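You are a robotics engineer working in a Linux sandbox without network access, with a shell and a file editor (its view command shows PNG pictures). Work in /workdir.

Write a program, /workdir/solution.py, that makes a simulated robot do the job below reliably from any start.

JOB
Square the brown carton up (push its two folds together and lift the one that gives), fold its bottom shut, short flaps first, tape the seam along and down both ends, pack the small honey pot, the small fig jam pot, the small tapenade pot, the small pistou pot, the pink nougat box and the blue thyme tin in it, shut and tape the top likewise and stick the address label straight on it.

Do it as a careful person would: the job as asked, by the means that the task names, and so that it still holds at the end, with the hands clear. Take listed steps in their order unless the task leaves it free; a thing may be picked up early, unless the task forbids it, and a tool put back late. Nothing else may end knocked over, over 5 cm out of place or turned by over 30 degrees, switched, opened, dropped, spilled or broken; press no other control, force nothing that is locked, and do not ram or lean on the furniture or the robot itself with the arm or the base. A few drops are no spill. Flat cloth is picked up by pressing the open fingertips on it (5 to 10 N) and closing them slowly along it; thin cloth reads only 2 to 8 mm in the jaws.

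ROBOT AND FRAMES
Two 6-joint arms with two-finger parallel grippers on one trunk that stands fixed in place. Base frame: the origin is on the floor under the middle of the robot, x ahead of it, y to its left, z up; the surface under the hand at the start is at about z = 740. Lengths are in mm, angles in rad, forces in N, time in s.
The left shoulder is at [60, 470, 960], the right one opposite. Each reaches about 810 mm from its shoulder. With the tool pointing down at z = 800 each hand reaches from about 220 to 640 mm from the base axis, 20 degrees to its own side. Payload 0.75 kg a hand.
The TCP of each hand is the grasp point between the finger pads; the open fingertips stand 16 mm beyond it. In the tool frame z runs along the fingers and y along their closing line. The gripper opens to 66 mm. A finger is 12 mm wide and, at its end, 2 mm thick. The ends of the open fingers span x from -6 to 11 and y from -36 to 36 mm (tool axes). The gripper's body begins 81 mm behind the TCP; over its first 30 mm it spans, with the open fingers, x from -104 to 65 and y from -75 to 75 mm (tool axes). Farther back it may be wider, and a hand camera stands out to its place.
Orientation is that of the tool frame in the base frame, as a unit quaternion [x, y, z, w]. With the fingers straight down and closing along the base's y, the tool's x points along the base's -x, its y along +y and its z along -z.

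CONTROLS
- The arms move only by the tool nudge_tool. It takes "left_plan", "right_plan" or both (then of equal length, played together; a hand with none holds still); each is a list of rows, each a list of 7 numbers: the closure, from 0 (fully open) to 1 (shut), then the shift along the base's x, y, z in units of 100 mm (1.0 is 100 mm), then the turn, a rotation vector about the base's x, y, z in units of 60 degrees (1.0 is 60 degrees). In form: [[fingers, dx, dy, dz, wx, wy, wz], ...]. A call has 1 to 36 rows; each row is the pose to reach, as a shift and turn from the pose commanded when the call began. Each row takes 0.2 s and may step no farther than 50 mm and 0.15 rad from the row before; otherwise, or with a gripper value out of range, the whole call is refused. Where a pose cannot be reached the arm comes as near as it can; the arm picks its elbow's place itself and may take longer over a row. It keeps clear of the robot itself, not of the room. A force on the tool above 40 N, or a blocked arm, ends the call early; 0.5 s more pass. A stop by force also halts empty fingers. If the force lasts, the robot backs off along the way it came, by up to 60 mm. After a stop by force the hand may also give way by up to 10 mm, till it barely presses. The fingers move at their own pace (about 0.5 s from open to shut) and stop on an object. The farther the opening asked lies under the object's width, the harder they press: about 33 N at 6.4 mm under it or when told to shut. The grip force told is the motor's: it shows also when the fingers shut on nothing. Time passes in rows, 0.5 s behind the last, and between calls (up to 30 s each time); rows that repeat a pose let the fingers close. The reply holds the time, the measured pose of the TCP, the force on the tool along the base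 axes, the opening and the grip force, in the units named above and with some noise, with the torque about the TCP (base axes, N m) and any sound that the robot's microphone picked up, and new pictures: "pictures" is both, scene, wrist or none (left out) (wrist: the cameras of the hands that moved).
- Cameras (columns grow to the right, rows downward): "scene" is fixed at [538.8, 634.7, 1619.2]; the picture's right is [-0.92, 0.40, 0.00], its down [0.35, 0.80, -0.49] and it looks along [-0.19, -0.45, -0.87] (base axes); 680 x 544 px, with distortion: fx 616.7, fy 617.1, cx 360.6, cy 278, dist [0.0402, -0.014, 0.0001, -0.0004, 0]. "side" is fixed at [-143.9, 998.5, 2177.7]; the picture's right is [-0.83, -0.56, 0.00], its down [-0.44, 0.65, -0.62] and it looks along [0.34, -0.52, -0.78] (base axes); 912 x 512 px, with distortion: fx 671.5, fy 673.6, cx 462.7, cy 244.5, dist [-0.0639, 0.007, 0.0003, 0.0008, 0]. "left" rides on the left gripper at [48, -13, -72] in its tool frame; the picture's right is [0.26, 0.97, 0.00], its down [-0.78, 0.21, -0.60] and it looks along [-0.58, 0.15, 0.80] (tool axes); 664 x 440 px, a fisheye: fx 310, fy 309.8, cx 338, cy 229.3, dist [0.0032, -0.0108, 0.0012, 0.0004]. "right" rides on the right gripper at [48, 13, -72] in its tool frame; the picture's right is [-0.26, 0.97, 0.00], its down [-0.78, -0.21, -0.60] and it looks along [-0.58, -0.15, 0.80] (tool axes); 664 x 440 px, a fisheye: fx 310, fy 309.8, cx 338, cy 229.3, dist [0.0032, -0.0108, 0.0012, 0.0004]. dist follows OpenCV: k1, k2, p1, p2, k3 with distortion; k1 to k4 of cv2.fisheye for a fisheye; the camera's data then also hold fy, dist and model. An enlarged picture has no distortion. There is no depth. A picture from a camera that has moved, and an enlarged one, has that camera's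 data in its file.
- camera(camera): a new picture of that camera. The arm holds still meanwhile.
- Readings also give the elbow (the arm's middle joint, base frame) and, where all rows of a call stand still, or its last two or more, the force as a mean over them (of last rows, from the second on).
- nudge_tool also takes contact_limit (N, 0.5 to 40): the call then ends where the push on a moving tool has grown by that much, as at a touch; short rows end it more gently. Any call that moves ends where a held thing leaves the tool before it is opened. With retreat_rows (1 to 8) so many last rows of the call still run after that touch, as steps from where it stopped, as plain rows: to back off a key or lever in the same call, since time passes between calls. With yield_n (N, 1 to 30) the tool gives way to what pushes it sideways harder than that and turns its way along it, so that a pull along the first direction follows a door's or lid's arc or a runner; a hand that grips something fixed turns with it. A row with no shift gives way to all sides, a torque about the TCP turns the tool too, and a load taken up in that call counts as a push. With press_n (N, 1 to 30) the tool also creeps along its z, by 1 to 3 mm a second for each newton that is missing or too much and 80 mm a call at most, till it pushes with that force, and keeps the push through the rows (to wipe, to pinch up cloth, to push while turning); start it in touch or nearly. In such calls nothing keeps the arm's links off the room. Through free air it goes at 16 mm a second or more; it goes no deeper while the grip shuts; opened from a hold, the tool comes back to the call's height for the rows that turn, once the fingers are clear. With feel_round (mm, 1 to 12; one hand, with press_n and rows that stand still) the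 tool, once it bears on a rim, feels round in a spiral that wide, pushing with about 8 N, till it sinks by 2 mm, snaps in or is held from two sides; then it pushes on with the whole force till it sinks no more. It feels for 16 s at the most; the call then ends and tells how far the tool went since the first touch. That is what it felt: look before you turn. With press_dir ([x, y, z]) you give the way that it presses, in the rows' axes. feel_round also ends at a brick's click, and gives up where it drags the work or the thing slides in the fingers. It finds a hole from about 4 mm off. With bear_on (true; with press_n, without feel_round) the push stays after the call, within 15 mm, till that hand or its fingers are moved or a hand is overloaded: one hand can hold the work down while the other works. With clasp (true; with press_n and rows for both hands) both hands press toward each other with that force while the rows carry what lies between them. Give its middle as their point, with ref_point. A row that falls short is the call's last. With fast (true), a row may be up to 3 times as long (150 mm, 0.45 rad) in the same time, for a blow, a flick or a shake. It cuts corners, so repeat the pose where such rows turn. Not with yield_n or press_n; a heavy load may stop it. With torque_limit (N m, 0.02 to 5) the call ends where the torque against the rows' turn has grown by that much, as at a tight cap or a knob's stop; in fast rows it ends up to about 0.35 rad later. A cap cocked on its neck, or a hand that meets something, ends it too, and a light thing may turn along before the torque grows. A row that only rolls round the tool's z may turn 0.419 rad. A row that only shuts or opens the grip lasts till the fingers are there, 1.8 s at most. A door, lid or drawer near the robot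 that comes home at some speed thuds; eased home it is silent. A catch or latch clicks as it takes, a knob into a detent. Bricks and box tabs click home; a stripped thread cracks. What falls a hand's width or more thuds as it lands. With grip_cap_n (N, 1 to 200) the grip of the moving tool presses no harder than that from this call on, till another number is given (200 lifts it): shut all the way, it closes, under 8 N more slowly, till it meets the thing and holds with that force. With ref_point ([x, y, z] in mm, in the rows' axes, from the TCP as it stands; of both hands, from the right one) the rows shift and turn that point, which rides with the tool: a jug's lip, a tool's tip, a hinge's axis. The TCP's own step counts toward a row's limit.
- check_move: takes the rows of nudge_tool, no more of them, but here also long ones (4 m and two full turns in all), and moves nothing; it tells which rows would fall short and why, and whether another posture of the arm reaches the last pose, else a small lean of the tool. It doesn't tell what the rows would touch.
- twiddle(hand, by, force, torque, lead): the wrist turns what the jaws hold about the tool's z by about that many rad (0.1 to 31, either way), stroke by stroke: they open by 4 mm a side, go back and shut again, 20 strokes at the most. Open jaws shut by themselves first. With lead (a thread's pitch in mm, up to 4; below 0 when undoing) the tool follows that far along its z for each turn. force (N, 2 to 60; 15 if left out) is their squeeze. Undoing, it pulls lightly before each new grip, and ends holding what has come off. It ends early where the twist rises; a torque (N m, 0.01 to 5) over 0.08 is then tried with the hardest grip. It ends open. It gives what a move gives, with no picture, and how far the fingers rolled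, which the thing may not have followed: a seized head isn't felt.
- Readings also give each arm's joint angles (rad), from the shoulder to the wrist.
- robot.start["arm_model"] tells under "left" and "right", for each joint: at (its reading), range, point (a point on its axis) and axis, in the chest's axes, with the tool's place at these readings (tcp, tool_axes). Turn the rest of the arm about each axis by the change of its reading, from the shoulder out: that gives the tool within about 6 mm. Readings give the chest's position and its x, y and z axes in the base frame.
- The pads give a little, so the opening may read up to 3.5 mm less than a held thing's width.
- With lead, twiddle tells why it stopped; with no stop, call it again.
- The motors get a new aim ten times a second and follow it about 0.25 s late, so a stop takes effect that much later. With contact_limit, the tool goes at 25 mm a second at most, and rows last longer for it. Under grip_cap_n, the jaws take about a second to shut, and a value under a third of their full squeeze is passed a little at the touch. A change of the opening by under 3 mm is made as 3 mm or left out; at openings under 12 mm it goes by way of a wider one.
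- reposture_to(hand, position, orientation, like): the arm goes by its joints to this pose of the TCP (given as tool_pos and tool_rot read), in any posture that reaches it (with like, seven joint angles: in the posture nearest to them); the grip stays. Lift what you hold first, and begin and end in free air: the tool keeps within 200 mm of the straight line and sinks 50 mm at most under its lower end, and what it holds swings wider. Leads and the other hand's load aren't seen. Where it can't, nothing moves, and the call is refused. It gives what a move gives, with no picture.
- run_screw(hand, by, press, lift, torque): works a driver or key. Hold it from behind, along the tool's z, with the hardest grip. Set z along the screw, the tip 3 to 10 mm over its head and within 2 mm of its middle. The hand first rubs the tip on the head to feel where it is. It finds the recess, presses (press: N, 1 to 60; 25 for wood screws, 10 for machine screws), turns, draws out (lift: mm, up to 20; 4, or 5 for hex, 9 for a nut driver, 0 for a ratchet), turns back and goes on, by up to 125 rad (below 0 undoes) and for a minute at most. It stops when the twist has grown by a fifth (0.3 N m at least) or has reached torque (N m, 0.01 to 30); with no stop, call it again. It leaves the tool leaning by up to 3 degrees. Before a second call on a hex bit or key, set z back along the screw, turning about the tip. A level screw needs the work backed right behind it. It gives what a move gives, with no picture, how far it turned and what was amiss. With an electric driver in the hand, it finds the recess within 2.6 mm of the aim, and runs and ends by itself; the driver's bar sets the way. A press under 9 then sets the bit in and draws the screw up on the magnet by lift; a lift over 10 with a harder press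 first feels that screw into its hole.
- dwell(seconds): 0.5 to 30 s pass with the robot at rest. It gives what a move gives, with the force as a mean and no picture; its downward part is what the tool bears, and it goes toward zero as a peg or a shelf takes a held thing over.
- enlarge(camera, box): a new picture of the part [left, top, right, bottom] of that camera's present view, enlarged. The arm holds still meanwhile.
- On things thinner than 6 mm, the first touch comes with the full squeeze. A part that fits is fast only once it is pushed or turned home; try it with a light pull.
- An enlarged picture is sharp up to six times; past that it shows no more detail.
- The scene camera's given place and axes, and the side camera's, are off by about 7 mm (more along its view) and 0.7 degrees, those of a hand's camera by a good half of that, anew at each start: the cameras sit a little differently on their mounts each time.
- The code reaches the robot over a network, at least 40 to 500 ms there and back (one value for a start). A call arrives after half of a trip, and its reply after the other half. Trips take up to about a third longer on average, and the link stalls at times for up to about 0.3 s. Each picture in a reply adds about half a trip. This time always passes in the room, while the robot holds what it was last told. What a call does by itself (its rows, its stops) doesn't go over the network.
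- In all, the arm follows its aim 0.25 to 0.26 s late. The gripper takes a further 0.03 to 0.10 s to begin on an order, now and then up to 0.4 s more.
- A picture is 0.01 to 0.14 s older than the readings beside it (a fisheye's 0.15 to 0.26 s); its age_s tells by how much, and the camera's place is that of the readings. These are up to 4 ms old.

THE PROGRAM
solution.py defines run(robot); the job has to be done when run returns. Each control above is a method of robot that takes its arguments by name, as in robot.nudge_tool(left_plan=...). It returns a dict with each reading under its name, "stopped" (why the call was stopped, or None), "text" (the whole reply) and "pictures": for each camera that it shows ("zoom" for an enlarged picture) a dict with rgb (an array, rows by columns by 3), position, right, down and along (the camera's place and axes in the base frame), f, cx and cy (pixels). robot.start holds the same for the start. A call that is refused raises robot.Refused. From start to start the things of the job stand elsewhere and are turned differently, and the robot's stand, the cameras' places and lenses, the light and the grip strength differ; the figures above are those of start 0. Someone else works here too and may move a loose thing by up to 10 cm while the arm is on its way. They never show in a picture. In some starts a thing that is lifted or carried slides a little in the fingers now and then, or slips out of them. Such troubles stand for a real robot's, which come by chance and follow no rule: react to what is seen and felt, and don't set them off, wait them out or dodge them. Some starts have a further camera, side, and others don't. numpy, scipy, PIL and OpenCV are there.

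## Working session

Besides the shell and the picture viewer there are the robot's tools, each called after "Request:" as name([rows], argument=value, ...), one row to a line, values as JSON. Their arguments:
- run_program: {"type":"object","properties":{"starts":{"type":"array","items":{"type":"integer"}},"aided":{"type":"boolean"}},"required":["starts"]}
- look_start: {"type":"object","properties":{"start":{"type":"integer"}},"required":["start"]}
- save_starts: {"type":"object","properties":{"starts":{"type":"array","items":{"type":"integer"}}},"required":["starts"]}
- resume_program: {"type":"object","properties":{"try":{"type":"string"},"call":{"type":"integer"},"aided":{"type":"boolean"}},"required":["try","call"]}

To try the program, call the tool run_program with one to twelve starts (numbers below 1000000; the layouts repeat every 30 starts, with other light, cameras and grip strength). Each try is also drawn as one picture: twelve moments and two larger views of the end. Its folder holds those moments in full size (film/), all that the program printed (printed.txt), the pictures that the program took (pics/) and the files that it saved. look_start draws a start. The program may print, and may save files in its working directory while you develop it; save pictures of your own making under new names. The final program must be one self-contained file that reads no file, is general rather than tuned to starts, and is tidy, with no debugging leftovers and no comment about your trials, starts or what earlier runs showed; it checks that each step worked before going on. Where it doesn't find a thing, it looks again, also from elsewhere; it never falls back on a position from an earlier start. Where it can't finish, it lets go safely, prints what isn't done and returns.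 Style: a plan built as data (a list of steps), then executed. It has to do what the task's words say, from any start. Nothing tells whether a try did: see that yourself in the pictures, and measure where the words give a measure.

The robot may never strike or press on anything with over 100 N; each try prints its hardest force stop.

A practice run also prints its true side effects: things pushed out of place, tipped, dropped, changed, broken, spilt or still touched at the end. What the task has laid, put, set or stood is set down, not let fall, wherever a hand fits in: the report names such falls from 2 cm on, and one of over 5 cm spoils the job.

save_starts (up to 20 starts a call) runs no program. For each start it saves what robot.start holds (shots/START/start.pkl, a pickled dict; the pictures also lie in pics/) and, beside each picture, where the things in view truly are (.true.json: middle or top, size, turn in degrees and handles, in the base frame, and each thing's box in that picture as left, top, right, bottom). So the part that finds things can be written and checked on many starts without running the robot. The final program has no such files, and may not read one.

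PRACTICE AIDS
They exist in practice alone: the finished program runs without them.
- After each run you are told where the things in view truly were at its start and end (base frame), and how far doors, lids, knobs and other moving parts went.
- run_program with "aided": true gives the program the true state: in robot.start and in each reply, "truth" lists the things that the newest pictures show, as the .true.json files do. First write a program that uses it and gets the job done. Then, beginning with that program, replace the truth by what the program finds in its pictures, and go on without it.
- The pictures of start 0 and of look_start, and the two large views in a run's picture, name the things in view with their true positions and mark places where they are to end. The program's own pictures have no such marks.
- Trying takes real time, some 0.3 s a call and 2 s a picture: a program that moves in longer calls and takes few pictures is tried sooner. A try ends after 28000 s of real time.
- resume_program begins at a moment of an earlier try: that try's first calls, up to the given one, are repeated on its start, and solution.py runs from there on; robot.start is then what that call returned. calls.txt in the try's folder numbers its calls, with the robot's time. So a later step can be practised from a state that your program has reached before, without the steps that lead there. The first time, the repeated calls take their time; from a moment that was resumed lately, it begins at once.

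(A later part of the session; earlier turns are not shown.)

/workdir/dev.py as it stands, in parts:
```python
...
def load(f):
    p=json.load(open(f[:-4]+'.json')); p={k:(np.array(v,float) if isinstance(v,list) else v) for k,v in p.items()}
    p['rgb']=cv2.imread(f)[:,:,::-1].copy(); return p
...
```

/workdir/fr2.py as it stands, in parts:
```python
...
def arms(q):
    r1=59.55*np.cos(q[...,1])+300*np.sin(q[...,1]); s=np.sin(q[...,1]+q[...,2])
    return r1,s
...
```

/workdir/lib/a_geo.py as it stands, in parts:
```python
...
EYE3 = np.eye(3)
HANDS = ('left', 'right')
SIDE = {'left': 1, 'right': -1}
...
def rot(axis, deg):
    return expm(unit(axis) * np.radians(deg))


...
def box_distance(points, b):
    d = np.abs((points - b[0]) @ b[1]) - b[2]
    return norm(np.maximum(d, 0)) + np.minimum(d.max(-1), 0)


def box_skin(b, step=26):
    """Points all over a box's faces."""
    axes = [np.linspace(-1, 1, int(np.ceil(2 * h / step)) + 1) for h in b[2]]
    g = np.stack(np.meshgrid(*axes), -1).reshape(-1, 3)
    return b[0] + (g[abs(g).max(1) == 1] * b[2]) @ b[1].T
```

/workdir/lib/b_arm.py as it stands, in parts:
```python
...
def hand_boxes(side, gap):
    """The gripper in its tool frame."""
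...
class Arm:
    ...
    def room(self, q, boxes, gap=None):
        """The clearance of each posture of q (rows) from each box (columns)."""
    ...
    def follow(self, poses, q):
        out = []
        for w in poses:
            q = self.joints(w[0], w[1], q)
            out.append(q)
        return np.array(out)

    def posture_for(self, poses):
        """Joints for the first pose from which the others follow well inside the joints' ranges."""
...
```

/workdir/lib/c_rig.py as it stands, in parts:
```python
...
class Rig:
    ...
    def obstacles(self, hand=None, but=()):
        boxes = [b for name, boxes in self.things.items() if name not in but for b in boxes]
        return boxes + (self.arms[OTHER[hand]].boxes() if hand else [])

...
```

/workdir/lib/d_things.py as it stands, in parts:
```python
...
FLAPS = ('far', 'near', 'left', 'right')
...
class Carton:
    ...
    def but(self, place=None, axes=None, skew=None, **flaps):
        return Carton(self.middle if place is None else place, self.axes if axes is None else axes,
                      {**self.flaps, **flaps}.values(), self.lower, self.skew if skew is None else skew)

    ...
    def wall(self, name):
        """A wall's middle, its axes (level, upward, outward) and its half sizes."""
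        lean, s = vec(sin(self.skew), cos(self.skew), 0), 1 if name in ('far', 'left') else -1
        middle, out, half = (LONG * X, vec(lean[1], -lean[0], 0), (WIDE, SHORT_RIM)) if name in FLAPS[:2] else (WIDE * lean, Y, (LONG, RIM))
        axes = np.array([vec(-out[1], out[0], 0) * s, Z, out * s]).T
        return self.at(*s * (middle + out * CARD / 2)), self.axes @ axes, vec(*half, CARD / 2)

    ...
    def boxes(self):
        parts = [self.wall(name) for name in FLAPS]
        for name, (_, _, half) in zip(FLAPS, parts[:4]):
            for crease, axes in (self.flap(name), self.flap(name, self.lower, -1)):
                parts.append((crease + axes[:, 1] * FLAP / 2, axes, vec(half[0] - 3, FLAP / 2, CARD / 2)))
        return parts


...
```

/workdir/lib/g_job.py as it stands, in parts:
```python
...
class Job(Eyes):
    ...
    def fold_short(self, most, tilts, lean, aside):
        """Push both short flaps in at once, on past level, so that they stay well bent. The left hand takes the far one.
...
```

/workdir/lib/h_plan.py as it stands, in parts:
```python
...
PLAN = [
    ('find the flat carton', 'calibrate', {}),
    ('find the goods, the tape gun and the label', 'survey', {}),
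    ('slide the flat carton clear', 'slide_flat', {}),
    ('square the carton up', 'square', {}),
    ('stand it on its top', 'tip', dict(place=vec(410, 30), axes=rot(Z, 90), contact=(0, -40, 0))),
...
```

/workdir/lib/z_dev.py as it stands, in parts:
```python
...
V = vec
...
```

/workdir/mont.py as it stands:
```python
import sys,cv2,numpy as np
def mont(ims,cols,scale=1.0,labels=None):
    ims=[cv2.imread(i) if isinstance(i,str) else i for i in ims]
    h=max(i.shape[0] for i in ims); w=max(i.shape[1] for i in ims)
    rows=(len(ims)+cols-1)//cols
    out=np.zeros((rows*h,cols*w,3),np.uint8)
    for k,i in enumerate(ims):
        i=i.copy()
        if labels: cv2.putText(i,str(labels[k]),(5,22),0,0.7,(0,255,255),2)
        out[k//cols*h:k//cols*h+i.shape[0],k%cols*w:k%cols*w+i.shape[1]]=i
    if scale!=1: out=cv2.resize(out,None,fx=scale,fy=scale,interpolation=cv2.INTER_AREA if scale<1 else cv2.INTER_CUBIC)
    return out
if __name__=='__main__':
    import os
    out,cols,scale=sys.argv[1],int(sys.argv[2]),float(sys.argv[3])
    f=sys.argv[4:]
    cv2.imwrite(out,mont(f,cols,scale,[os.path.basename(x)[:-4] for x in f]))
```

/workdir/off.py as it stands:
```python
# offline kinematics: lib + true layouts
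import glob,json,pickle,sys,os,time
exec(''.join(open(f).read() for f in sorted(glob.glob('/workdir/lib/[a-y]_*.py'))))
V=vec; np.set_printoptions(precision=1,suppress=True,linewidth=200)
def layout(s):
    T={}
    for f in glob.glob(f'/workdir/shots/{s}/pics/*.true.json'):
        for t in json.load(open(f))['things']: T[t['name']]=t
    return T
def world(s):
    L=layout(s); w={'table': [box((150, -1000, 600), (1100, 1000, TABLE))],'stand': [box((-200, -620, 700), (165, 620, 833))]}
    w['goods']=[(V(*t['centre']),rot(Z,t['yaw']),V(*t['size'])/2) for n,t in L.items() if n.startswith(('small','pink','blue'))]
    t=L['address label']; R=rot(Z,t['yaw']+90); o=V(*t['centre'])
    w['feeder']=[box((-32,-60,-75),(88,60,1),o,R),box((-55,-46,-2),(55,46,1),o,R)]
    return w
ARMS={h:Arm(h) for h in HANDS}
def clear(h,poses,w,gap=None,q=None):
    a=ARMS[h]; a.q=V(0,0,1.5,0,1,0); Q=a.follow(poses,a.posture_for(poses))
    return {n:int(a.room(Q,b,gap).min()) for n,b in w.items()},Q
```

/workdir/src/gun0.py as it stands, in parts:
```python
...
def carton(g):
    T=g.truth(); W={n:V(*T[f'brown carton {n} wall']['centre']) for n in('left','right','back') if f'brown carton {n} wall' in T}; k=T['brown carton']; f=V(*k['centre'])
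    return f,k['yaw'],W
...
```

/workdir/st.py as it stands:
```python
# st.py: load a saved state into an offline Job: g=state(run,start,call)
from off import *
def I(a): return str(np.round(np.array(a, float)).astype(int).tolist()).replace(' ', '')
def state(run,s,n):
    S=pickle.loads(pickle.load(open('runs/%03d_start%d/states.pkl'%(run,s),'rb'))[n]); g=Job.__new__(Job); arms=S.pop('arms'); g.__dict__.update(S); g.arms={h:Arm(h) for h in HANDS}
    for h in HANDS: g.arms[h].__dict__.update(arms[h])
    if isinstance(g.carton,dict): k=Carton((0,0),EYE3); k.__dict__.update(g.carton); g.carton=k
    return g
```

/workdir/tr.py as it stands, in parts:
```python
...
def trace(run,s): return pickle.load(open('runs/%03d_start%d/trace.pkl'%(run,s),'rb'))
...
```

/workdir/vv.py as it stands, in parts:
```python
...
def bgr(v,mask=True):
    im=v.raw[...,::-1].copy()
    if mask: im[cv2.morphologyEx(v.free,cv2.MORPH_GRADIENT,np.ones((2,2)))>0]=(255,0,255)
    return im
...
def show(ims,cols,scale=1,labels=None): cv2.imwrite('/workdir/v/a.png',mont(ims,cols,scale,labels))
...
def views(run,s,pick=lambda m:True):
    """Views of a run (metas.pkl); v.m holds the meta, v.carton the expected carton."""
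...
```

```bash
cd /workdir
cat tr.py; python3 - <<'E'
import pickle,numpy as np
np.set_printoptions(precision=0,suppress=True,linewidth=200)
for s,a,b in ((2,293,297),(1,456,460),(7,456,461),(11,390,394),(20,391,395),(24,393,399),(7,393,398)):
    T=pickle.load(open(f'runs/067_start{s}/trace.pkl','rb')); print(s)
    for t in T:
        if a<=t['n']<=b:
            h='right' if a>450 else 'left'
            print(' ',t['n'],t['name'][:5],round(t['t']),*[(h[0],t['pose'][h][0],t['lag'][h],np.array(t['force'][h]),round(t['gap'][h])) for h in (('left','right') if 380<a<400 else (h,))],[e[:60] for e in t['extra']][:2])
E
```

```text
# tr.py RUN START first last : per-call trace
from off import *
def I(a): return str(np.round(np.array(a, float)).astype(int).tolist()).replace(' ', '')
def trace(run,s): return pickle.load(open('runs/%03d_start%d/trace.pkl'%(run,s),'rb'))
def show(run,s,a,b,extra=None):
    for c in trace(run,s):
        if a<=c['n']<=b and c['name']=='nudge_tool':
            T=c['truth']; k=T.get('brown carton',{}); w=[T[n]['now'] for n in('brown carton left wall','brown carton right wall') if n in T]+[180-T[n]['now'] for n in('brown carton back wall',) if n in T]
            fl=' '.join(sorted(n.split()[3][0].upper()+n.split()[2][0]+'=%.0f'%t['now'] for n,t in T.items() if 'flap' in n and abs(t['now'])>1.5))
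            print(c['n'],*[I(c['lag'][h]) for h in HANDS],I(k.get('centre',[])),k.get('yaw'),k.get('tilt'),'w%.0f'%w[0] if w else '',fl,*[e[:40] for e in c['extra']],extra(c) if extra else '')
if __name__=='__main__':
    for s in sys.argv[2].split(','): print('start',s); show(int(sys.argv[1]),int(s),int(sys.argv[3]),int(sys.argv[4]))
2
  293 dwell 622 ('l', array([462., 344., 823.]), array([-0.,  1., -2.]), array([-1.,  2.,  3.]), 66) []
  294 camer 622 ('l', array([462., 344., 823.]), array([-0.,  1., -2.]), array([-1.,  2.,  3.]), 66) ['taken']
  295 nudge 625 ('l', array([461., 342., 785.]), array([-1., -1., -0.]), array([2., 1., 4.]), 66) []
  296 nudge 628 ('l', array([460., 342., 784.]), array([-2., -1., -2.]), array([-2.,  2.,  2.]), 48) []
  297 nudge 631 ('l', array([463., 324., 881.]), array([  13.,  219., -108.]), array([ 2., -2., -0.]), 0) []
1
  456 nudge 838 ('r', array([ 418., -399.,  881.]), array([-2.,  1., -3.]), array([-6.,  2.,  1.]), 22) []
  457 nudge 840 ('r', array([ 430., -404.,  996.]), array([-1.,  1., -0.]), array([ 2.,  0., -9.]), 22) []
  458 nudge 842 ('r', array([ 430., -404.,  996.]), array([-1.,  1., -0.]), array([  1.,   0., -10.]), 22) []
  459 nudge 848 ('r', array([597., -30., 977.]), array([-1.,  0., -2.]), array([-9., -5., -1.]), 22) []
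  460 nudge 850 ('r', array([590., -33., 955.]), array([  2.,  -2., -24.]), array([-14.,  -8.,   0.]), 22) ['heard: rip']
7
  456 nudge 830 ('r', array([ 382., -442.,  882.]), array([-1.,  0., -2.]), array([-6.,  4.,  1.]), 22) []
  457 nudge 833 ('r', array([ 393., -448.,  997.]), array([-2.,  0.,  0.]), array([ -1.,   1., -10.]), 22) []
  458 nudge 834 ('r', array([ 393., -448.,  997.]), array([-2., -0.,  1.]), array([ -0.,   1., -10.]), 22) []
  459 nudge 841 ('r', array([597., -30., 976.]), array([-2.,  1., -3.]), array([-20.,  -9.,   0.]), 22) []
  460 nudge 843 ('r', array([589., -35., 978.]), array([-0., -4., -1.]), array([ 21.,   7., -12.]), 24) ['heard: rip, snap, rip']
  461 nudge 846 ('r', array([ 592.,  -31., 1013.]), array([-3., -0., -5.]), array([ 20.,   8., -10.]), 24) []
11
  390 nudge 863 ('l', array([528., 107., 956.]), array([-1.,  1.,  7.]), array([-11.,   7.,  -2.]), 0) ('r', array([ 285.,  -88., 1082.]), array([ 0., -0.,  1.]), array([ 0., -1., -1.]), 0) []
  391 repos 865 ('l', array([528., 107., 956.]), array([-1.,  1.,  7.]), array([-10.,   5.,  -1.]), 0) ('r', array([ 188.,   51., 1074.]), array([-96., 139.,  -7.]), array([ -2., -10.,  -5.]), 0) []
  392 repos 867 ('l', array([528., 107., 956.]), array([-1.,  1.,  7.]), array([-9.,  6., -1.]), 0) ('r', array([255.,  94., 922.]), array([ -29.,  181., -158.]), array([-2., -9., -0.]), 0) []
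  393 nudge 869 ('l', array([528., 107., 909.]), array([ 1.,  1., -0.]), array([ 1., -0.,  3.]), 0) ('r', array([260.,  95., 903.]), array([0., 0., 1.]), array([0., 2., 4.]), 0) []
  394 nudge 875 ('l', array([473.,  83., 868.]), array([24., 11., 46.]), array([ 2., -2.,  2.]), 0) ('r', array([321., 107., 864.]), array([-19.,  22.,  45.]), array([-2., -4.,  3.]), 0) []
20
  391 nudge 776 ('l', array([528., 106., 955.]), array([-2.,  0.,  6.]), array([-13.,   8.,  -2.]), 0) ('r', array([ 283.,  -87., 1082.]), array([-1.,  0.,  2.]), array([-3., -4., -2.]), 0) []
  392 repos 778 ('l', array([529., 106., 955.]), array([-2.,  0.,  6.]), array([-10.,   7.,  -1.]), 0) ('r', array([ 242.,   35., 1030.]), array([-42., 122., -50.]), array([-3., -9., -3.]), 0) []
  393 repos 780 ('l', array([529., 106., 955.]), array([-1.,  0.,  7.]), array([-10.,   5.,  -2.]), 0) ('r', array([260.,  92., 922.]), array([ -24.,  179., -158.]), array([ -2., -11.,  -0.]), 0) []
  394 nudge 781 ('l', array([528., 106., 910.]), array([-0.,  0.,  2.]), array([ 2., -1.,  3.]), 0) ('r', array([261.,  95., 902.]), array([-0.,  1.,  1.]), array([-0.,  2.,  3.]), 0) []
  395 nudge 787 ('l', array([475.,  85., 869.]), array([24., 13., 46.]), array([10., -8.,  4.]), 0) ('r', array([322., 108., 867.]), array([-19.,  23.,  48.]), array([1., 2., 1.]), 0) []
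24
  393 repos 839 ('l', array([527., 108., 955.]), array([-2., -0.,  7.]), array([-10.,   6.,  -2.]), 0) ('r', array([ 189.,   49., 1074.]), array([-95., 136.,  -6.]), array([ -1., -10.,  -4.]), 0) []
  394 repos 841 ('l', array([528., 108., 955.]), array([-1., -0.,  7.]), array([-10.,   6.,  -1.]), 0) ('r', array([257.,  91., 923.]), array([ -28.,  179., -157.]), array([-2., -9.,  0.]), 0) []
  395 nudge 843 ('l', array([527., 108., 909.]), array([ 0., -0.,  1.]), array([ 1., -0.,  3.]), 0) ('r', array([260.,  93., 902.]), array([-0.,  0.,  1.]), array([0., 1., 2.]), 0) []
  396 nudge 848 ('l', array([472.,  84., 867.]), array([23., 11., 45.]), array([-16.,  18.,  32.]), 0) ('r', array([323., 105., 866.]), array([-18.,  21.,  47.]), array([-13., -19.,  28.]), 0) []
  397 nudge 852 ('l', array([470.,  90., 893.]), array([ 1., -1.,  4.]), array([11., -9., -0.]), 0) ('r', array([315.,  89., 883.]), array([-5.,  3.,  1.]), array([ 3., 15., -2.]), 0) []
  398 nudge 853 ('l', array([480.,  94., 926.]), array([ 1., -1.,  1.]), array([ 1., -1., -3.]), 0) ('r', array([309.,  87., 917.]), array([ 0.,  1., -1.]), array([ 0., -1., -4.]), 0) []
  399 repos 855 ('l', array([ 287.,  240., 1081.]), array([-193.,  145.,  156.]), array([ 5., -5.,  3.]), 0) ('r', array([309.,  87., 918.]), array([-0.,  1.,  0.]), array([ 0.,  1., -4.]), 0) []
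7
  393 repos 713 ('l', array([530., 106., 956.]), array([-2., -0.,  7.]), array([-10.,   6.,  -1.]), 0) ('r', array([ 244.,   34., 1030.]), array([-40., 122., -50.]), array([ -3., -10.,  -3.]), 0) []
  394 repos 714 ('l', array([530., 106., 956.]), array([-1., -0.,  7.]), array([-9.,  6., -0.]), 0) ('r', array([262.,  90., 922.]), array([ -22.,  178., -159.]), array([ -2., -12.,   1.]), 0) []
  395 nudge 716 ('l', array([530., 106., 910.]), array([0., 0., 1.]), array([ 2., -0.,  2.]), 0) ('r', array([263.,  94., 903.]), array([1., 0., 1.]), array([-0.,  3.,  4.]), 0) []
  396 nudge 721 ('l', array([458.,  77., 830.]), array([7., 6., 7.]), array([-10.,   9.,   6.]), 0) ('r', array([350.,  85., 827.]), array([7., 0., 8.]), array([1., 1., 5.]), 0) []
  397 nudge 724 ('l', array([473.,  91., 890.]), array([2., 1., 1.]), array([ 10., -10.,   0.]), 0) ('r', array([323.,  86., 883.]), array([ 1., -0.,  0.]), array([ 5., 15., -2.]), 0) []
  398 nudge 725 ('l', array([483.,  93., 925.]), array([ 1., -0.,  0.]), array([ 1., -1., -5.]), 0) ('r', array([311.,  87., 917.]), array([-0., -0., -1.]), array([ 1.,  0., -4.]), 0) []
```

View /workdir/runs/067_start11/film.png

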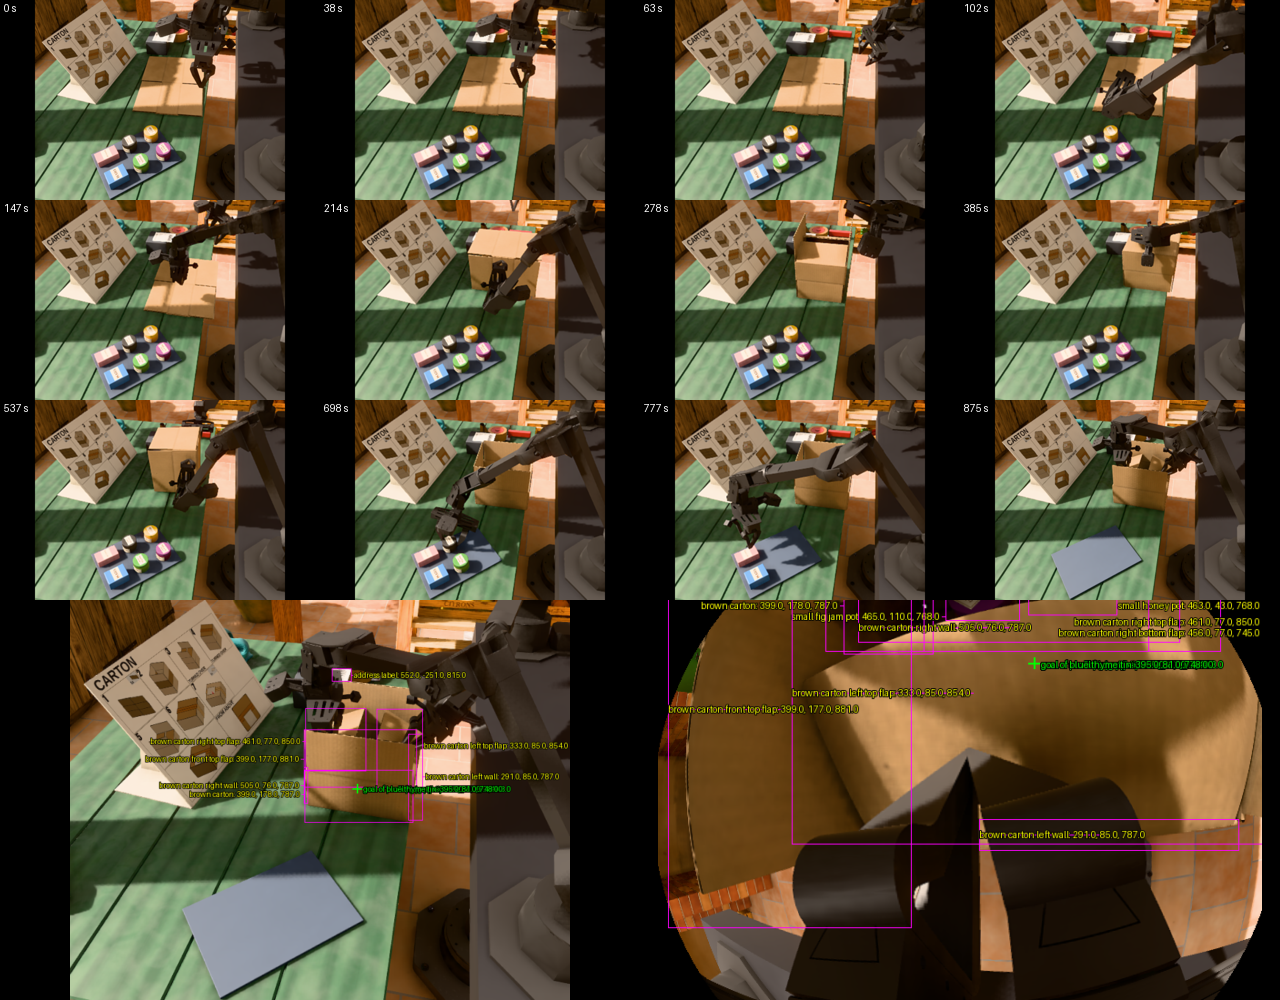

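```bash
cd /workdir && cat > t22.py <<'E'
from st import *
def near(g,c,h,p,R,k=2):
    B=c.boxes(); names=['far','near','left','right']+[n+e for n in FLAPS for e in('Flap','Low')]; out=[]
    for part,b in hand_boxes(SIDE[h],0).items():
        pts=p+box_skin(b,4)@R.T
        for n,cb in zip(names,B):
            if 'Flap' in n and (n[0] in 'lr' or 'finger' not in part): out.append((round(box_distance(pts,cb).min(),1),part,n))
    return sorted(out)[:k]
for s,n0,n in ((11,386,394),(20,387,395),(24,388,396),(7,388,396),(26,387,395)):
    g=state(67,s,n0); T=[t for t in pickle.load(open(f'runs/067_start{s}/trace.pkl','rb')) if t['n']==n][0]; t=T['truth']
    pt=lambda p: rot(Z,g.gauge[2])@V(*p)+V(*g.gauge[:2],0)
    k=t['brown carton']; yaw=k['yaw']+g.gauge[2]; c=g.carton.but(axes=rot(Z,yaw),far=60,near=60); c=c.but(c.middle+pt(k['centre'])-c.wall('left')[0])
    print(s,I(c.middle-g.carton.middle),round(yaw),[(h,near(g,c,h,*T['pose'][h])) for h in HANDS],{n[13:]:x['now'] for n,x in t.items() if 'top flap' in n})
g=state(67,7,388); rec=[]
def go(**w):
    for i in range(len(w['left'])):
        for h in HANDS: print(h[0],near(g,g.carton,h,*w[h][i][:2],9)[:0],[x for x in near(g,g.carton,h,*w[h][i][:2],30) if x[2][0] in 'lr'][:1],end=' ')
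        print()
    if len(w['left'])==10: raise SystemExit
g.go=go; g.travel=lambda *a,**k:0
g.fold_short(**PLAN[21][2])
E
export OMP_NUM_THREADS=1; python3 t22.py
```

```text
11 [5,0,0] -3 [('left', [(np.float64(-1.3), 'rail', 'leftFlap'), (np.float64(14.4), 'slide', 'leftFlap')]), ('right', [(np.float64(25.2), 'rail', 'rightFlap'), (np.float64(25.3), 'slide', 'rightFlap')])] {'right top flap': 64.3, 'left top flap': 59.6, 'front top flap': 1.2}
20 [5,1,0] -3 [('left', [(np.float64(0.1), 'rail', 'leftFlap'), (np.float64(15.7), 'slide', 'leftFlap')]), ('right', [(np.float64(25.1), 'rail', 'rightFlap'), (np.float64(25.5), 'slide', 'rightFlap')])] {'right top flap': 64.1, 'left top flap': 54.7, 'front top flap': 0.9}
24 [5,1,0] -2 [('left', [(np.float64(-1.6), 'rail', 'leftFlap'), (np.float64(13.8), 'slide', 'leftFlap')]), ('right', [(np.float64(25.4), 'rail', 'rightFlap'), (np.float64(25.6), 'slide', 'rightFlap')])] {'right top flap': 65.3, 'left top flap': 57.5, 'front top flap': 0.9, 'back top flap': 0.4}
7 [0,0,0] 0 [('left', [(np.float64(3.4), 'slide', 'leftFlap'), (np.float64(3.9), 'rail', 'leftFlap')]), ('right', [(np.float64(10.1), 'slide', 'rightFlap'), (np.float64(10.7), 'rail', 'rightFlap')])] {'left top flap': 105.9, 'right top flap': 109.5}
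26 [0,0,0] 1 [('left', [(np.float64(7.1), 'slide', 'leftFlap'), (np.float64(7.4), 'rail', 'leftFlap')]), ('right', [(np.float64(11.3), 'slide', 'rightFlap'), (np.float64(11.9), 'rail', 'rightFlap')])] {'left top flap': 106.2, 'right top flap': 109.1}
l [] [(np.float64(26.5), 'finger13', 'leftFlap')] r [] [(np.float64(64.9), 'rail', 'rightFlap')] 
l [] [(np.float64(25.7), 'rail', 'leftFlap')] r [] [(np.float64(54.5), 'rail', 'rightFlap')] 
l [] [(np.float64(25.3), 'rail', 'leftFlap')] r [] [(np.float64(42.3), 'rail', 'rightFlap')] 
l [] [(np.float64(21.8), 'rail', 'leftFlap')] r [] [(np.float64(30.2), 'rail', 'rightFlap')] 
l [] [(np.float64(15.1), 'rail', 'leftFlap')] r [] [(np.float64(18.7), 'rail', 'rightFlap')] 
l [] [(np.float64(7.3), 'rail', 'leftFlap')] r [] [(np.float64(11.4), 'rail', 'rightFlap')] 
l [] [(np.float64(0.5), 'rail', 'leftFlap')] r [] [(np.float64(11.7), 'rail', 'rightFlap')] 
l [] [(np.float64(8.8), 'rail', 'leftFlap')] r [] [(np.float64(12.9), 'rail', 'rightFlap')] 
l [] [(np.float64(11.9), 'slide', 'leftFlap')] r [] [(np.float64(12.8), 'rail', 'rightFlap')] 
l [] [(np.float64(11.0), 'slide', 'leftFlap')] r [] [(np.float64(12.2), 'slide', 'rightFlap')] 
l [] [(np.float64(11.3), 'slide', 'leftFlap')] r [] [(np.float64(12.2), 'slide', 'rightFlap')] 
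```

```bash
cd /workdir && cat > t23.py <<'E'
from st import *
g=state(67,7,388); base=g.carton
def test(args,shift=(0,0)):
    c=g.carton=base.but(V(398,75)+shift,EYE3); B=c.boxes(); out={}
    def go(**w):
        if len(w['left'])!=10: return
        rows=g.rows(w,8,6); 
        for h in HANDS:
            a=g.arms[h]; P=rows[h][-28:]; Q=a.follow(w[h],a.posture_for(w[h])); cl=[]
            for p,R,*_ in w[h]:
                pts=np.vstack([p+box_skin(b,6)@R.T for b in hand_boxes(SIDE[h],0).values()]); cl.append(min(box_distance(pts,B[k]).min() for k in (8,10)))
            print('  ',h[0],'clear',I(cl),'q3',I(np.degrees(Q[:,2])),'q5',I(np.degrees(Q[[0,5,9],4])),'room',int(a.room(Q,g.obstacles(but=('carton','table')),0).min()))
        raise StopIteration
    g.go=go; g.travel=lambda *a,**k:0
    try: g.fold_short(**args)
    except StopIteration: pass
A=PLAN[21][2]; test(A)
for lean,aside,tilt in (((22,12,5,5),(15,-8,-7,-7),(0,3,6,8)),((22,14,5,5),(10,-14,-7,-7),(0,0,4,8)),((20,10,3,3),(15,-8,-4,-4),(0,-3,0,6))):
    print(lean,aside,tilt); test({**A,'lean':{**A['lean'],'left':lean},'aside':{**A['aside'],'left':aside},'tilts':{**A['tilts'],'left':tilt}},(4,0))
E
export OMP_NUM_THREADS=1; python3 t23.py; python3 - <<'E'
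import pickle,numpy as np
for s in (1,7,14,26):
    T=pickle.load(open(f'/workdir/runs/067_start{s}/trace.pkl','rb'))
    for step in (9,25):
        print(s,step,[(t['n'],round(t['gap']['right'],1),*[e[7:] for e in t['extra'] if 'heard' in e]) for t in T if t['step']==step and t['name']=='nudge_tool'][1:17])
E
```

```text
1 9 [(192, 21.6), (193, 23.6), (194, 24.0, 'rip, rip'), (195, 21.6), (196, 22.0, 'rip'), (197, 22.0, 'rip'), (198, 22.0), (199, 22.0, 'rip, rip, rip'), (200, 22.0), (201, 22.0), (202, 23.6, 'rip'), (203, 24.0), (204, 24.0, 'snap'), (205, 23.6), (206, 23.6), (207, 23.6)]
1 25 [(459, 21.6), (460, 21.6, 'rip')]
7 9 [(191, 21.7), (192, 23.9, 'rip'), (193, 23.9), (194, 21.7, 'rip'), (195, 22.0), (196, 22.0, 'rip'), (197, 22.0), (198, 22.0, 'rip, rip, rip'), (199, 21.7), (200, 21.7), (201, 23.9), (202, 24.2), (203, 24.2), (204, 23.9, 'snap'), (205, 23.9), (206, 23.9)]
7 25 [(459, 21.7), (460, 24.2, 'rip, snap, rip'), (461, 24.2), (462, 21.7), (463, 22.0, 'snap, rip'), (464, 22.0, 'rip'), (465, 22.0), (466, 22.0, 'rip, rip, rip'), (467, 21.7), (468, 21.7), (469, 24.2, 'rip'), (470, 24.2), (471, 24.2, 'snap'), (472, 24.2), (473, 24.2), (474, 23.9)]
14 9 [(189, 21.6), (190, 23.8), (191, 23.8, 'rip'), (192, 21.6), (193, 22.0, 'rip'), (194, 22.0, 'rip'), (195, 22.0), (196, 22.0, 'rip, rip, rip'), (197, 21.6), (198, 21.6), (199, 23.8, 'rip'), (200, 24.1), (201, 23.8, 'snap'), (202, 23.0), (203, 23.0), (204, 23.0)]
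14 25 [(460, 21.6), (461, 23.8, 'rip'), (462, 24.1, 'snap, rip, rip'), (463, 21.6), (464, 22.3, 'rip'), (465, 22.3, 'rip'), (466, 22.3), (467, 22.3, 'rip, rip, rip'), (468, 22.0), (469, 22.0), (470, 23.8, 'rip'), (471, 23.8), (472, 23.8, 'snap'), (473, 23.4), (474, 23.4), (475, 23.4)]
26 9 [(191, 21.8), (192, 23.5, 'rip'), (193, 23.8, 'rip'), (194, 21.8), (195, 22.1, 'rip'), (196, 21.8, 'rip'), (197, 21.8), (198, 21.8, 'rip, rip, rip'), (199, 21.8), (200, 21.8), (201, 23.8, 'rip'), (202, 24.1), (203, 24.1, 'snap'), (204, 23.5), (205, 23.5), (206, 23.5)]
26 25 [(459, 21.8), (460, 23.8, 'rip'), (461, 23.8, 'rip'), (462, 21.8, 'rip'), (463, 22.1, 'rip'), (464, 22.1, 'rip'), (465, 22.1), (466, 21.8, 'rip, rip, rip'), (467, 21.8, 'rip'), (468, 21.8), (469, 23.8, 'rip'), (470, 24.1), (471, 24.1, 'snap'), (472, 23.5), (473, 23.5), (474, 23.5)]Traceback (most recent call last):
  File "/workdir/t23.py", line 17, in <module>
    A=PLAN[21][2]; test(A)
                   ~~~~^^^
  File "/workdir/t23.py", line 15, in test
    try: g.fold_short(**args)
         ~~~~~~~~~~~~^^^^^^^^
  File "<string>", line 1048, in fold_short
  File "/workdir/t23.py", line 7, in go
    rows=g.rows(w,8,6);
  File "<string>", line 361, in rows
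KeyError: 'step'
```

```bash
cd /workdir && sed -i 's/    def go(\*\*w):/    def go(step=0,hold=0,**w):/' t23.py && export OMP_NUM_THREADS=1 && python3 t23.py; cat > t24.py <<'E'
from vv import *
vs=[v for s in (7,14,26) for v in views(67,s,lambda m:m['tag']=='tape')]
show([bgr(v)[:330,100:564] for v in vs],3,1.05,[v.name+' '+v.m['asked'][0][1] for v in vs])
E
python3 t24.py
```

```text
   l clear [26,25,22,15,7,0,9,12,11,11] q3 [60,60,60,61,60,58,54,53,54,53] q5 [66,75,76] room 20
   r clear [55,42,30,19,11,12,13,13,12,12] q3 [72,70,69,68,66,62,59,57,56,57] q5 [53,58,59] room 29
(22, 12, 5, 5) (15, -8, -7, -7) (0, 3, 6, 8)
   l clear [27,27,24,21,19,15,16,16,15,15] q3 [54,53,53,51,53,52,51,51,50,49] q5 [70,78,79] room 16
   r clear [55,42,30,19,11,12,13,13,12,12] q3 [72,70,69,67,65,62,58,56,56,56] q5 [52,58,59] room 32
(22, 14, 5, 5) (10, -14, -7, -7) (0, 0, 4, 8)
   l clear [25,24,22,20,19,17,17,16,14,15] q3 [52,54,55,55,57,56,54,53,52,49] q5 [71,74,79] room 16
   r clear [55,42,30,19,11,12,13,13,12,12] q3 [72,70,69,67,65,62,58,56,56,56] q5 [52,58,59] room 32
(20, 10, 3, 3) (15, -8, -4, -4) (0, -3, 0, 6)
   l clear [29,29,28,26,24,20,17,16,16,15] q3 [51,53,55,56,58,58,57,56,54,50] q5 [73,72,78] room 16
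   r clear [55,42,30,19,11,12,13,13,12,12] q3 [72,70,69,67,65,62,58,56,56,56] q5 [52,58,59] room 32
```

View /workdir/v/a.png

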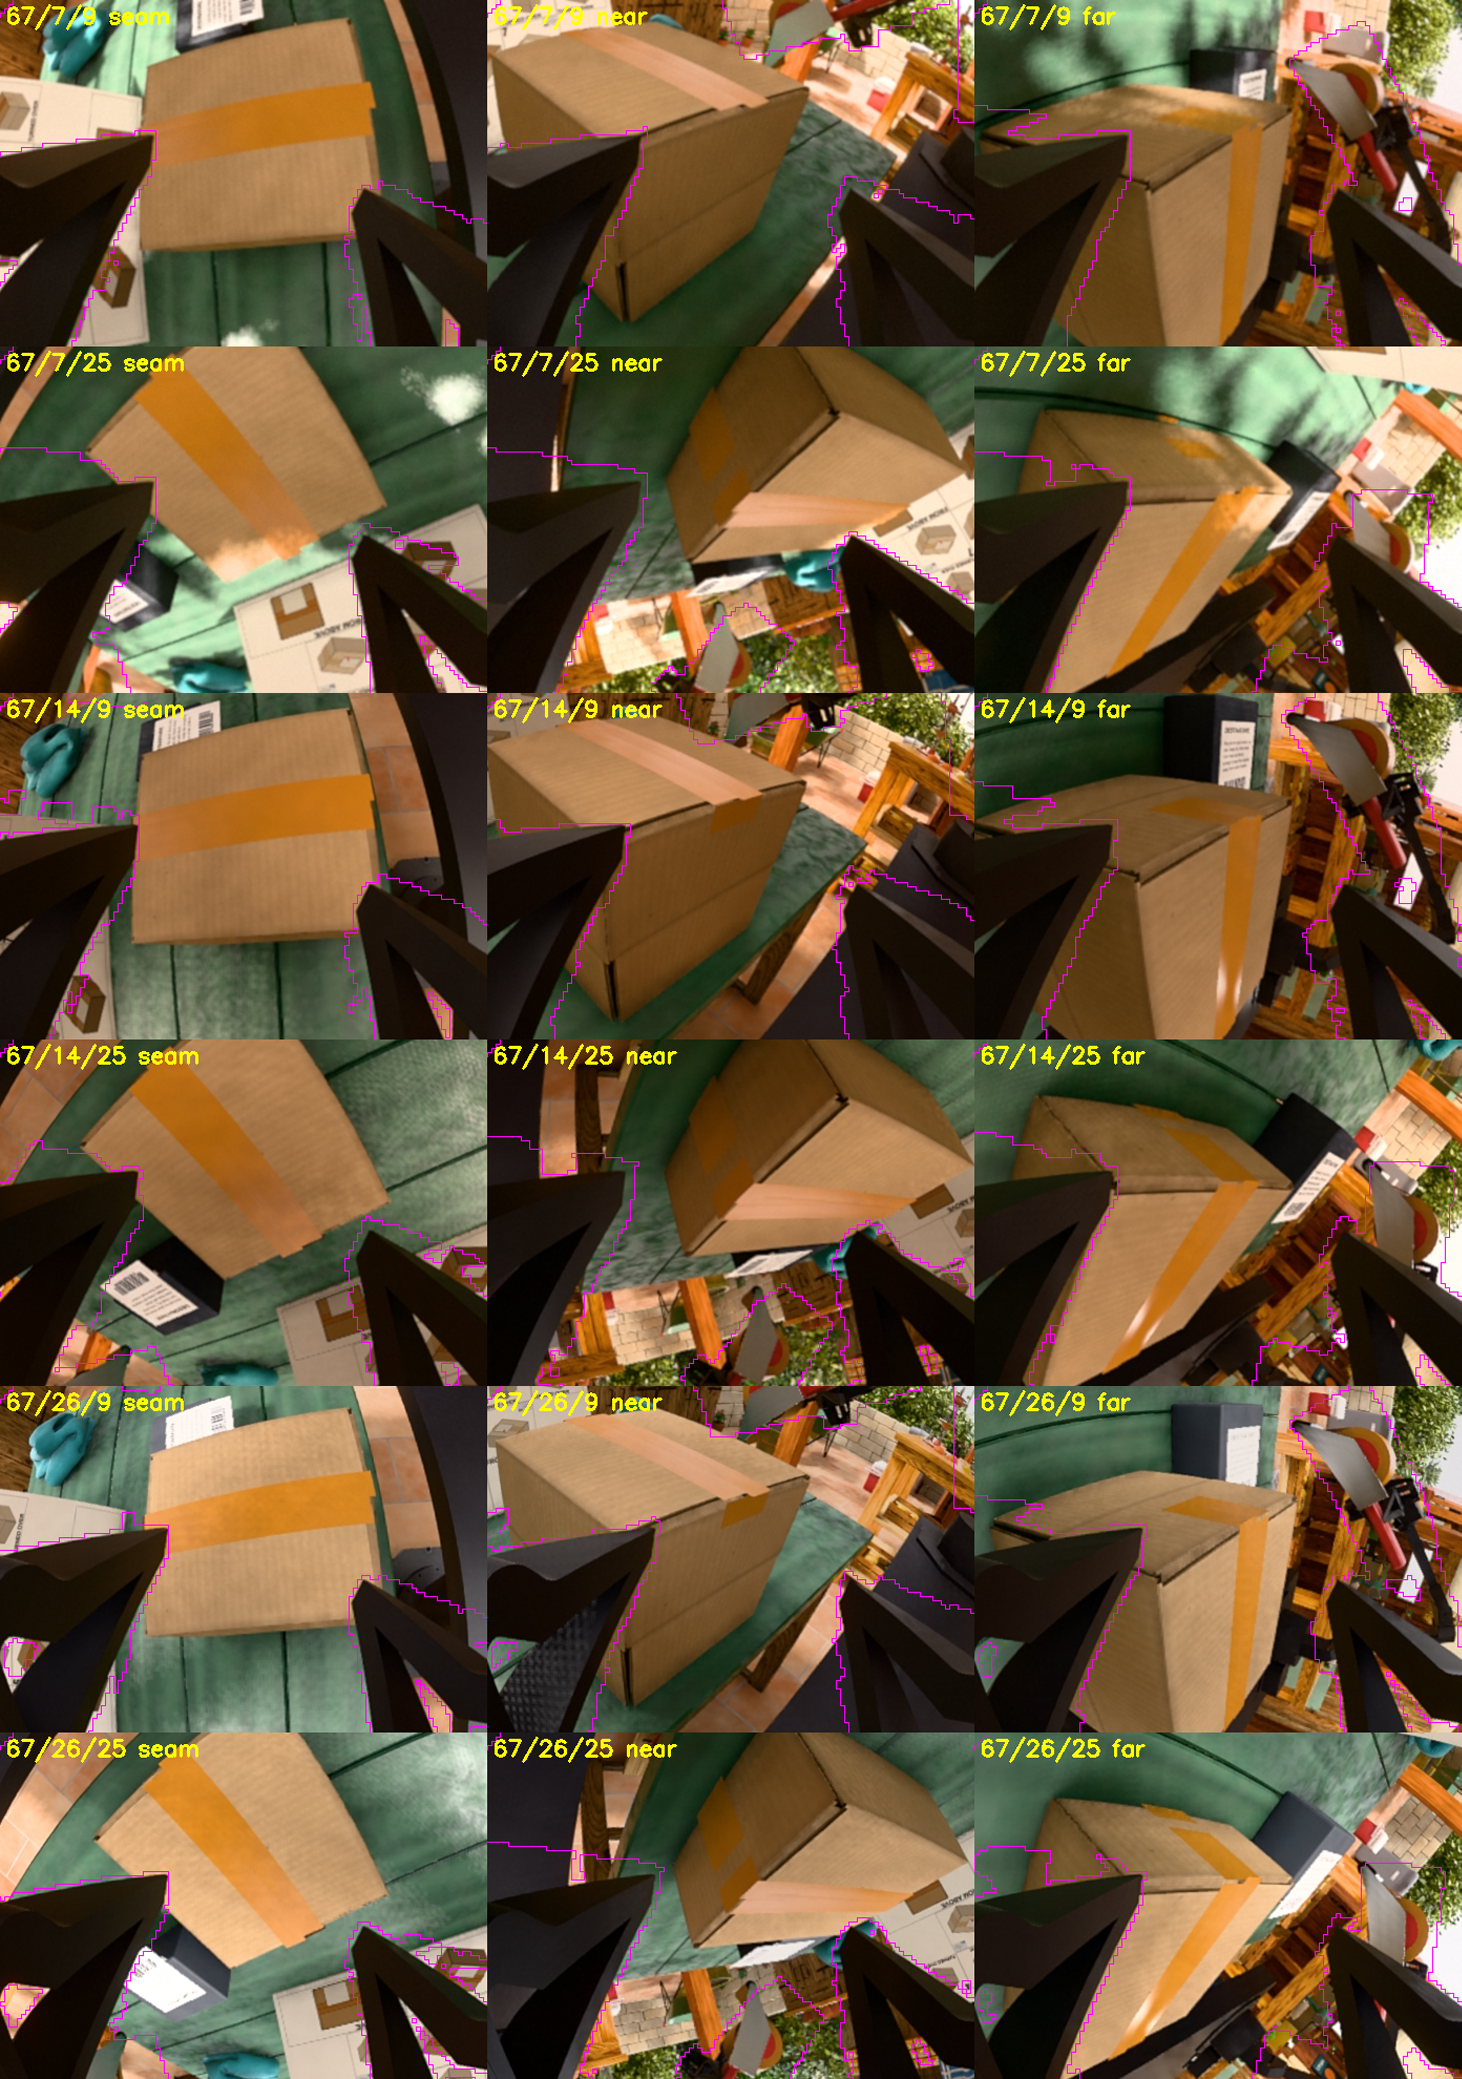

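```bash
cd /workdir && ls runs/067_start7 && sed -n '200,204p' runs/067_start7/calls.txt | cut -c1-600; python3 - <<'E'
import pickle,numpy as np
T=pickle.load(open('/workdir/runs/067_start7/trace.pkl','rb'))
print([t['truth'].get('red tape gun') for t in T if t['n'] in (191,202)])
E
cat exp/e25.py | head -60
```

```text
calls.txt
film
film.png
metas.pkl
pics
printed.txt
solution.py
states.pkl
trace.pkl
200 382.4 s nudge_tool
201 384.1 s nudge_tool
202 386.5 s nudge_tool
203 389.7 s nudge_tool
204 393.4 s nudge_tool
[{'name': 'red tape gun', 'centre': [594.0, -47.0, 1013.0], 'size': [307.0, 125.0, 58.0], 'yaw': 180.0, 'tilt': 90, 'foot_top_z': [850.0, 1175.0], 'handles': [[594.0, -47.0, 1108.0]]}, {'name': 'red tape gun', 'centre': [194.0, -41.0, 1004.0], 'size': [307.0, 125.0, 58.0], 'yaw': 5.0, 'tilt': 92, 'foot_top_z': [858.0, 1150.0], 'handles': [[111.0, -48.0, 1050.0]]}]
GRIP=aim(-cos(20)*Z-sin(20)*X,-X); GUN_HOLD=V(-198,33.5,-5)
def gun(g):
    t=g.truth().get('red tape gun'); a=g.arms['right']; p,R=a.pose(); k=g.truth().get('brown carton',{}); s=''; G=R@GRIP.T
    if t:
        d=G.T@(V(*t['centre'])-V(*t['handles'][0])); s='inhand z%.1f y%.1f'%(np.degrees(np.arctan2(d[1],d[0]))-10.4,np.degrees(np.arctan2(d[2],d[0])))
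        h=V(*t['handles'][0]); d=unit(V(*t['centre'])-h); w=unit(G[:,2]-d*(G[:,2]@d)); u=rot(w,-10.36)@d; s+=' slid %.0f ROLLER '%((G.T@(h-p))[0]+234.5+GUN_HOLD[0])+str((h+234.5*u-33.5*np.cross(w,u)-V(*k.get('centre',(0,0,0)))-V(-2.5,-97,47.5)).round())
    Rg=a.goal[1]; r=GRIP.T@-GUN_HOLD
    print(f'#{g.n} lag',(p+R@r-a.goal[0]-Rg@r).round(),s,'Tw %.2f'%(V(*g.last['right_ft_torque'])@G[:,2]),'gap',a.gap,k.get('centre'),k.get('yaw'))
def run(robot):
    g=Dev(robot); P=lambda:gun(g)
    k=Carton(V(401.5,-48,881),rot(Z,-1),(90,90,90,90)); c=k.at(0,0,RIM); g.things['carton']=k.boxes()
    o=V(581.5,-450.5,769); held=lambda o,G,grip=None:(o+G@GUN_HOLD,G@GRIP,grip)
    p,R,_=held(o,EYE3); g.travel('right',(p+90*Z,R),(p,R)); g.things.pop('gun')
    g.go(right=[(p+50*Z,R,.3),(p,R,.3)],step=15); g.go(right=(p,R,1),hold=3); gun(g)
    a=g.arms['right']; a.cargo=(np.vstack([box_skin(b) for b in GUN_BOXES])-GUN_HOLD)@GRIP
    def W(th,ph,yaw,dz=0,dy=0):
        G=rot(Z,yaw)@rot(Y,ph)@rot(X,th); z=740-(GUN_RIM@G.T)[:,2].min()+dz
        return held(V(o[0]-10,o[1]+dy,z),G)
    g.go(right=[W(8,3,0),W(16,6,0),W(30,10,-3),W(45,15,-6),W(60,22,-10),W(70,30,-14)],step=10,turn=4)
    a.load=(.4,GRIP.T@V(85,15,-3))
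    g.go(right=W(75,35,-14,100),step=10,hold=2); gun(g); g.save('gun')
    TOP=RIM+2; END=LONG+2
    def T(x,z,ph,fx=0,fz=0,slid=0):
        G=k.axes@rot(Y,ph)@rot(X,90); r=-G@(GUN_HOLD-slid*X); F=k.axes@V(fx,0,fz); M=np.cross(r,F)/1000
        t=(M+np.cross(G@V(85,15,0),3.9*Z)/1000)@G[:,2]; th=4*t
        return k.at(x,0,z)-r,G@rot(Z,th)@GRIP,None,np.r_[F,M]
    RL=aim(-sin(60)*Y-cos(60)*Z,Z)
    L=lambda y,z,x=-10,f=0,fx=0: (*tip_at(c+V(x,y,z),RL,0),V(fx,0,-f,0,0,0))
    g.go(left=[L(-15,3,15,2),L(-15,3,-10,2),L(-15,3,-10,18,2)],step=8); g.P()
    g.go(right=[T(END+40,TOP+40,70),T(END+22,TOP-45,100)],step=20,turn=4); P()
    g.go(right=[T(END+12,TOP-45,100),T(END+12,TOP-45,100,-6)],step=5,turn=3); P()
    for z in(-25,-5): g.go(right=T(END+12,TOP+z,100,-6),step=5); P()
    g.go(right=[T(END-2,TOP-5,100),T(END-10,TOP+22,100)],step=5,turn=3); P()
    g.go(right=[T(END-14,TOP+12,100),T(END-16,TOP+12,100,0,-8)],step=4); P()
    g.go(right=T(60,TOP+12,100,-1,-8),step=6); P()
    g.go(left=[L(-15,10),L(10,14),L(58,14,0),L(58,3,0,14)],step=8); g.P()
    g.go(right=T(-93,TOP+12,100,-1,-8),step=8); P()
    g.save('along')
    g.go(right=[T(-93,TOP+13,100),T(-93,TOP+14,70),T(-93,TOP+14,38)],step=10,turn=5,left=L(58,3,0,20,-2)); P()
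    g.go(right=[T(-112,TOP+14,38),T(-125,TOP+3,38),T(-125,TOP-10,38)],step=5); P()
    g.go(right=[T(-119,TOP-10,38),T(-119,TOP-10,38,6)],step=5,turn=3); P()
    for z in(-30,-50): g.go(right=T(-119,TOP+z,38,6),step=5); P()
    g.shot('side',k.at(-107,0,20),110); g.save('end')
    for x,ph,f in ((-119,48,4),(-121,56,4),(-124,64,4),(-127,72,4)):
        g.go(right=T(x,TOP-50,ph,f),step=8,turn=4); P()
    g.shot('side',k.at(-107,0,20),110)
    g.go(right=T(-160,TOP-45,60),step=8,turn=4); P()
    g.go(right=T(-190,TOP+30,60),step=8,turn=4); P(); g.shot('side',k.at(-107,0,20),130); g.shot('scene',k.at(50,0,20),130)
```

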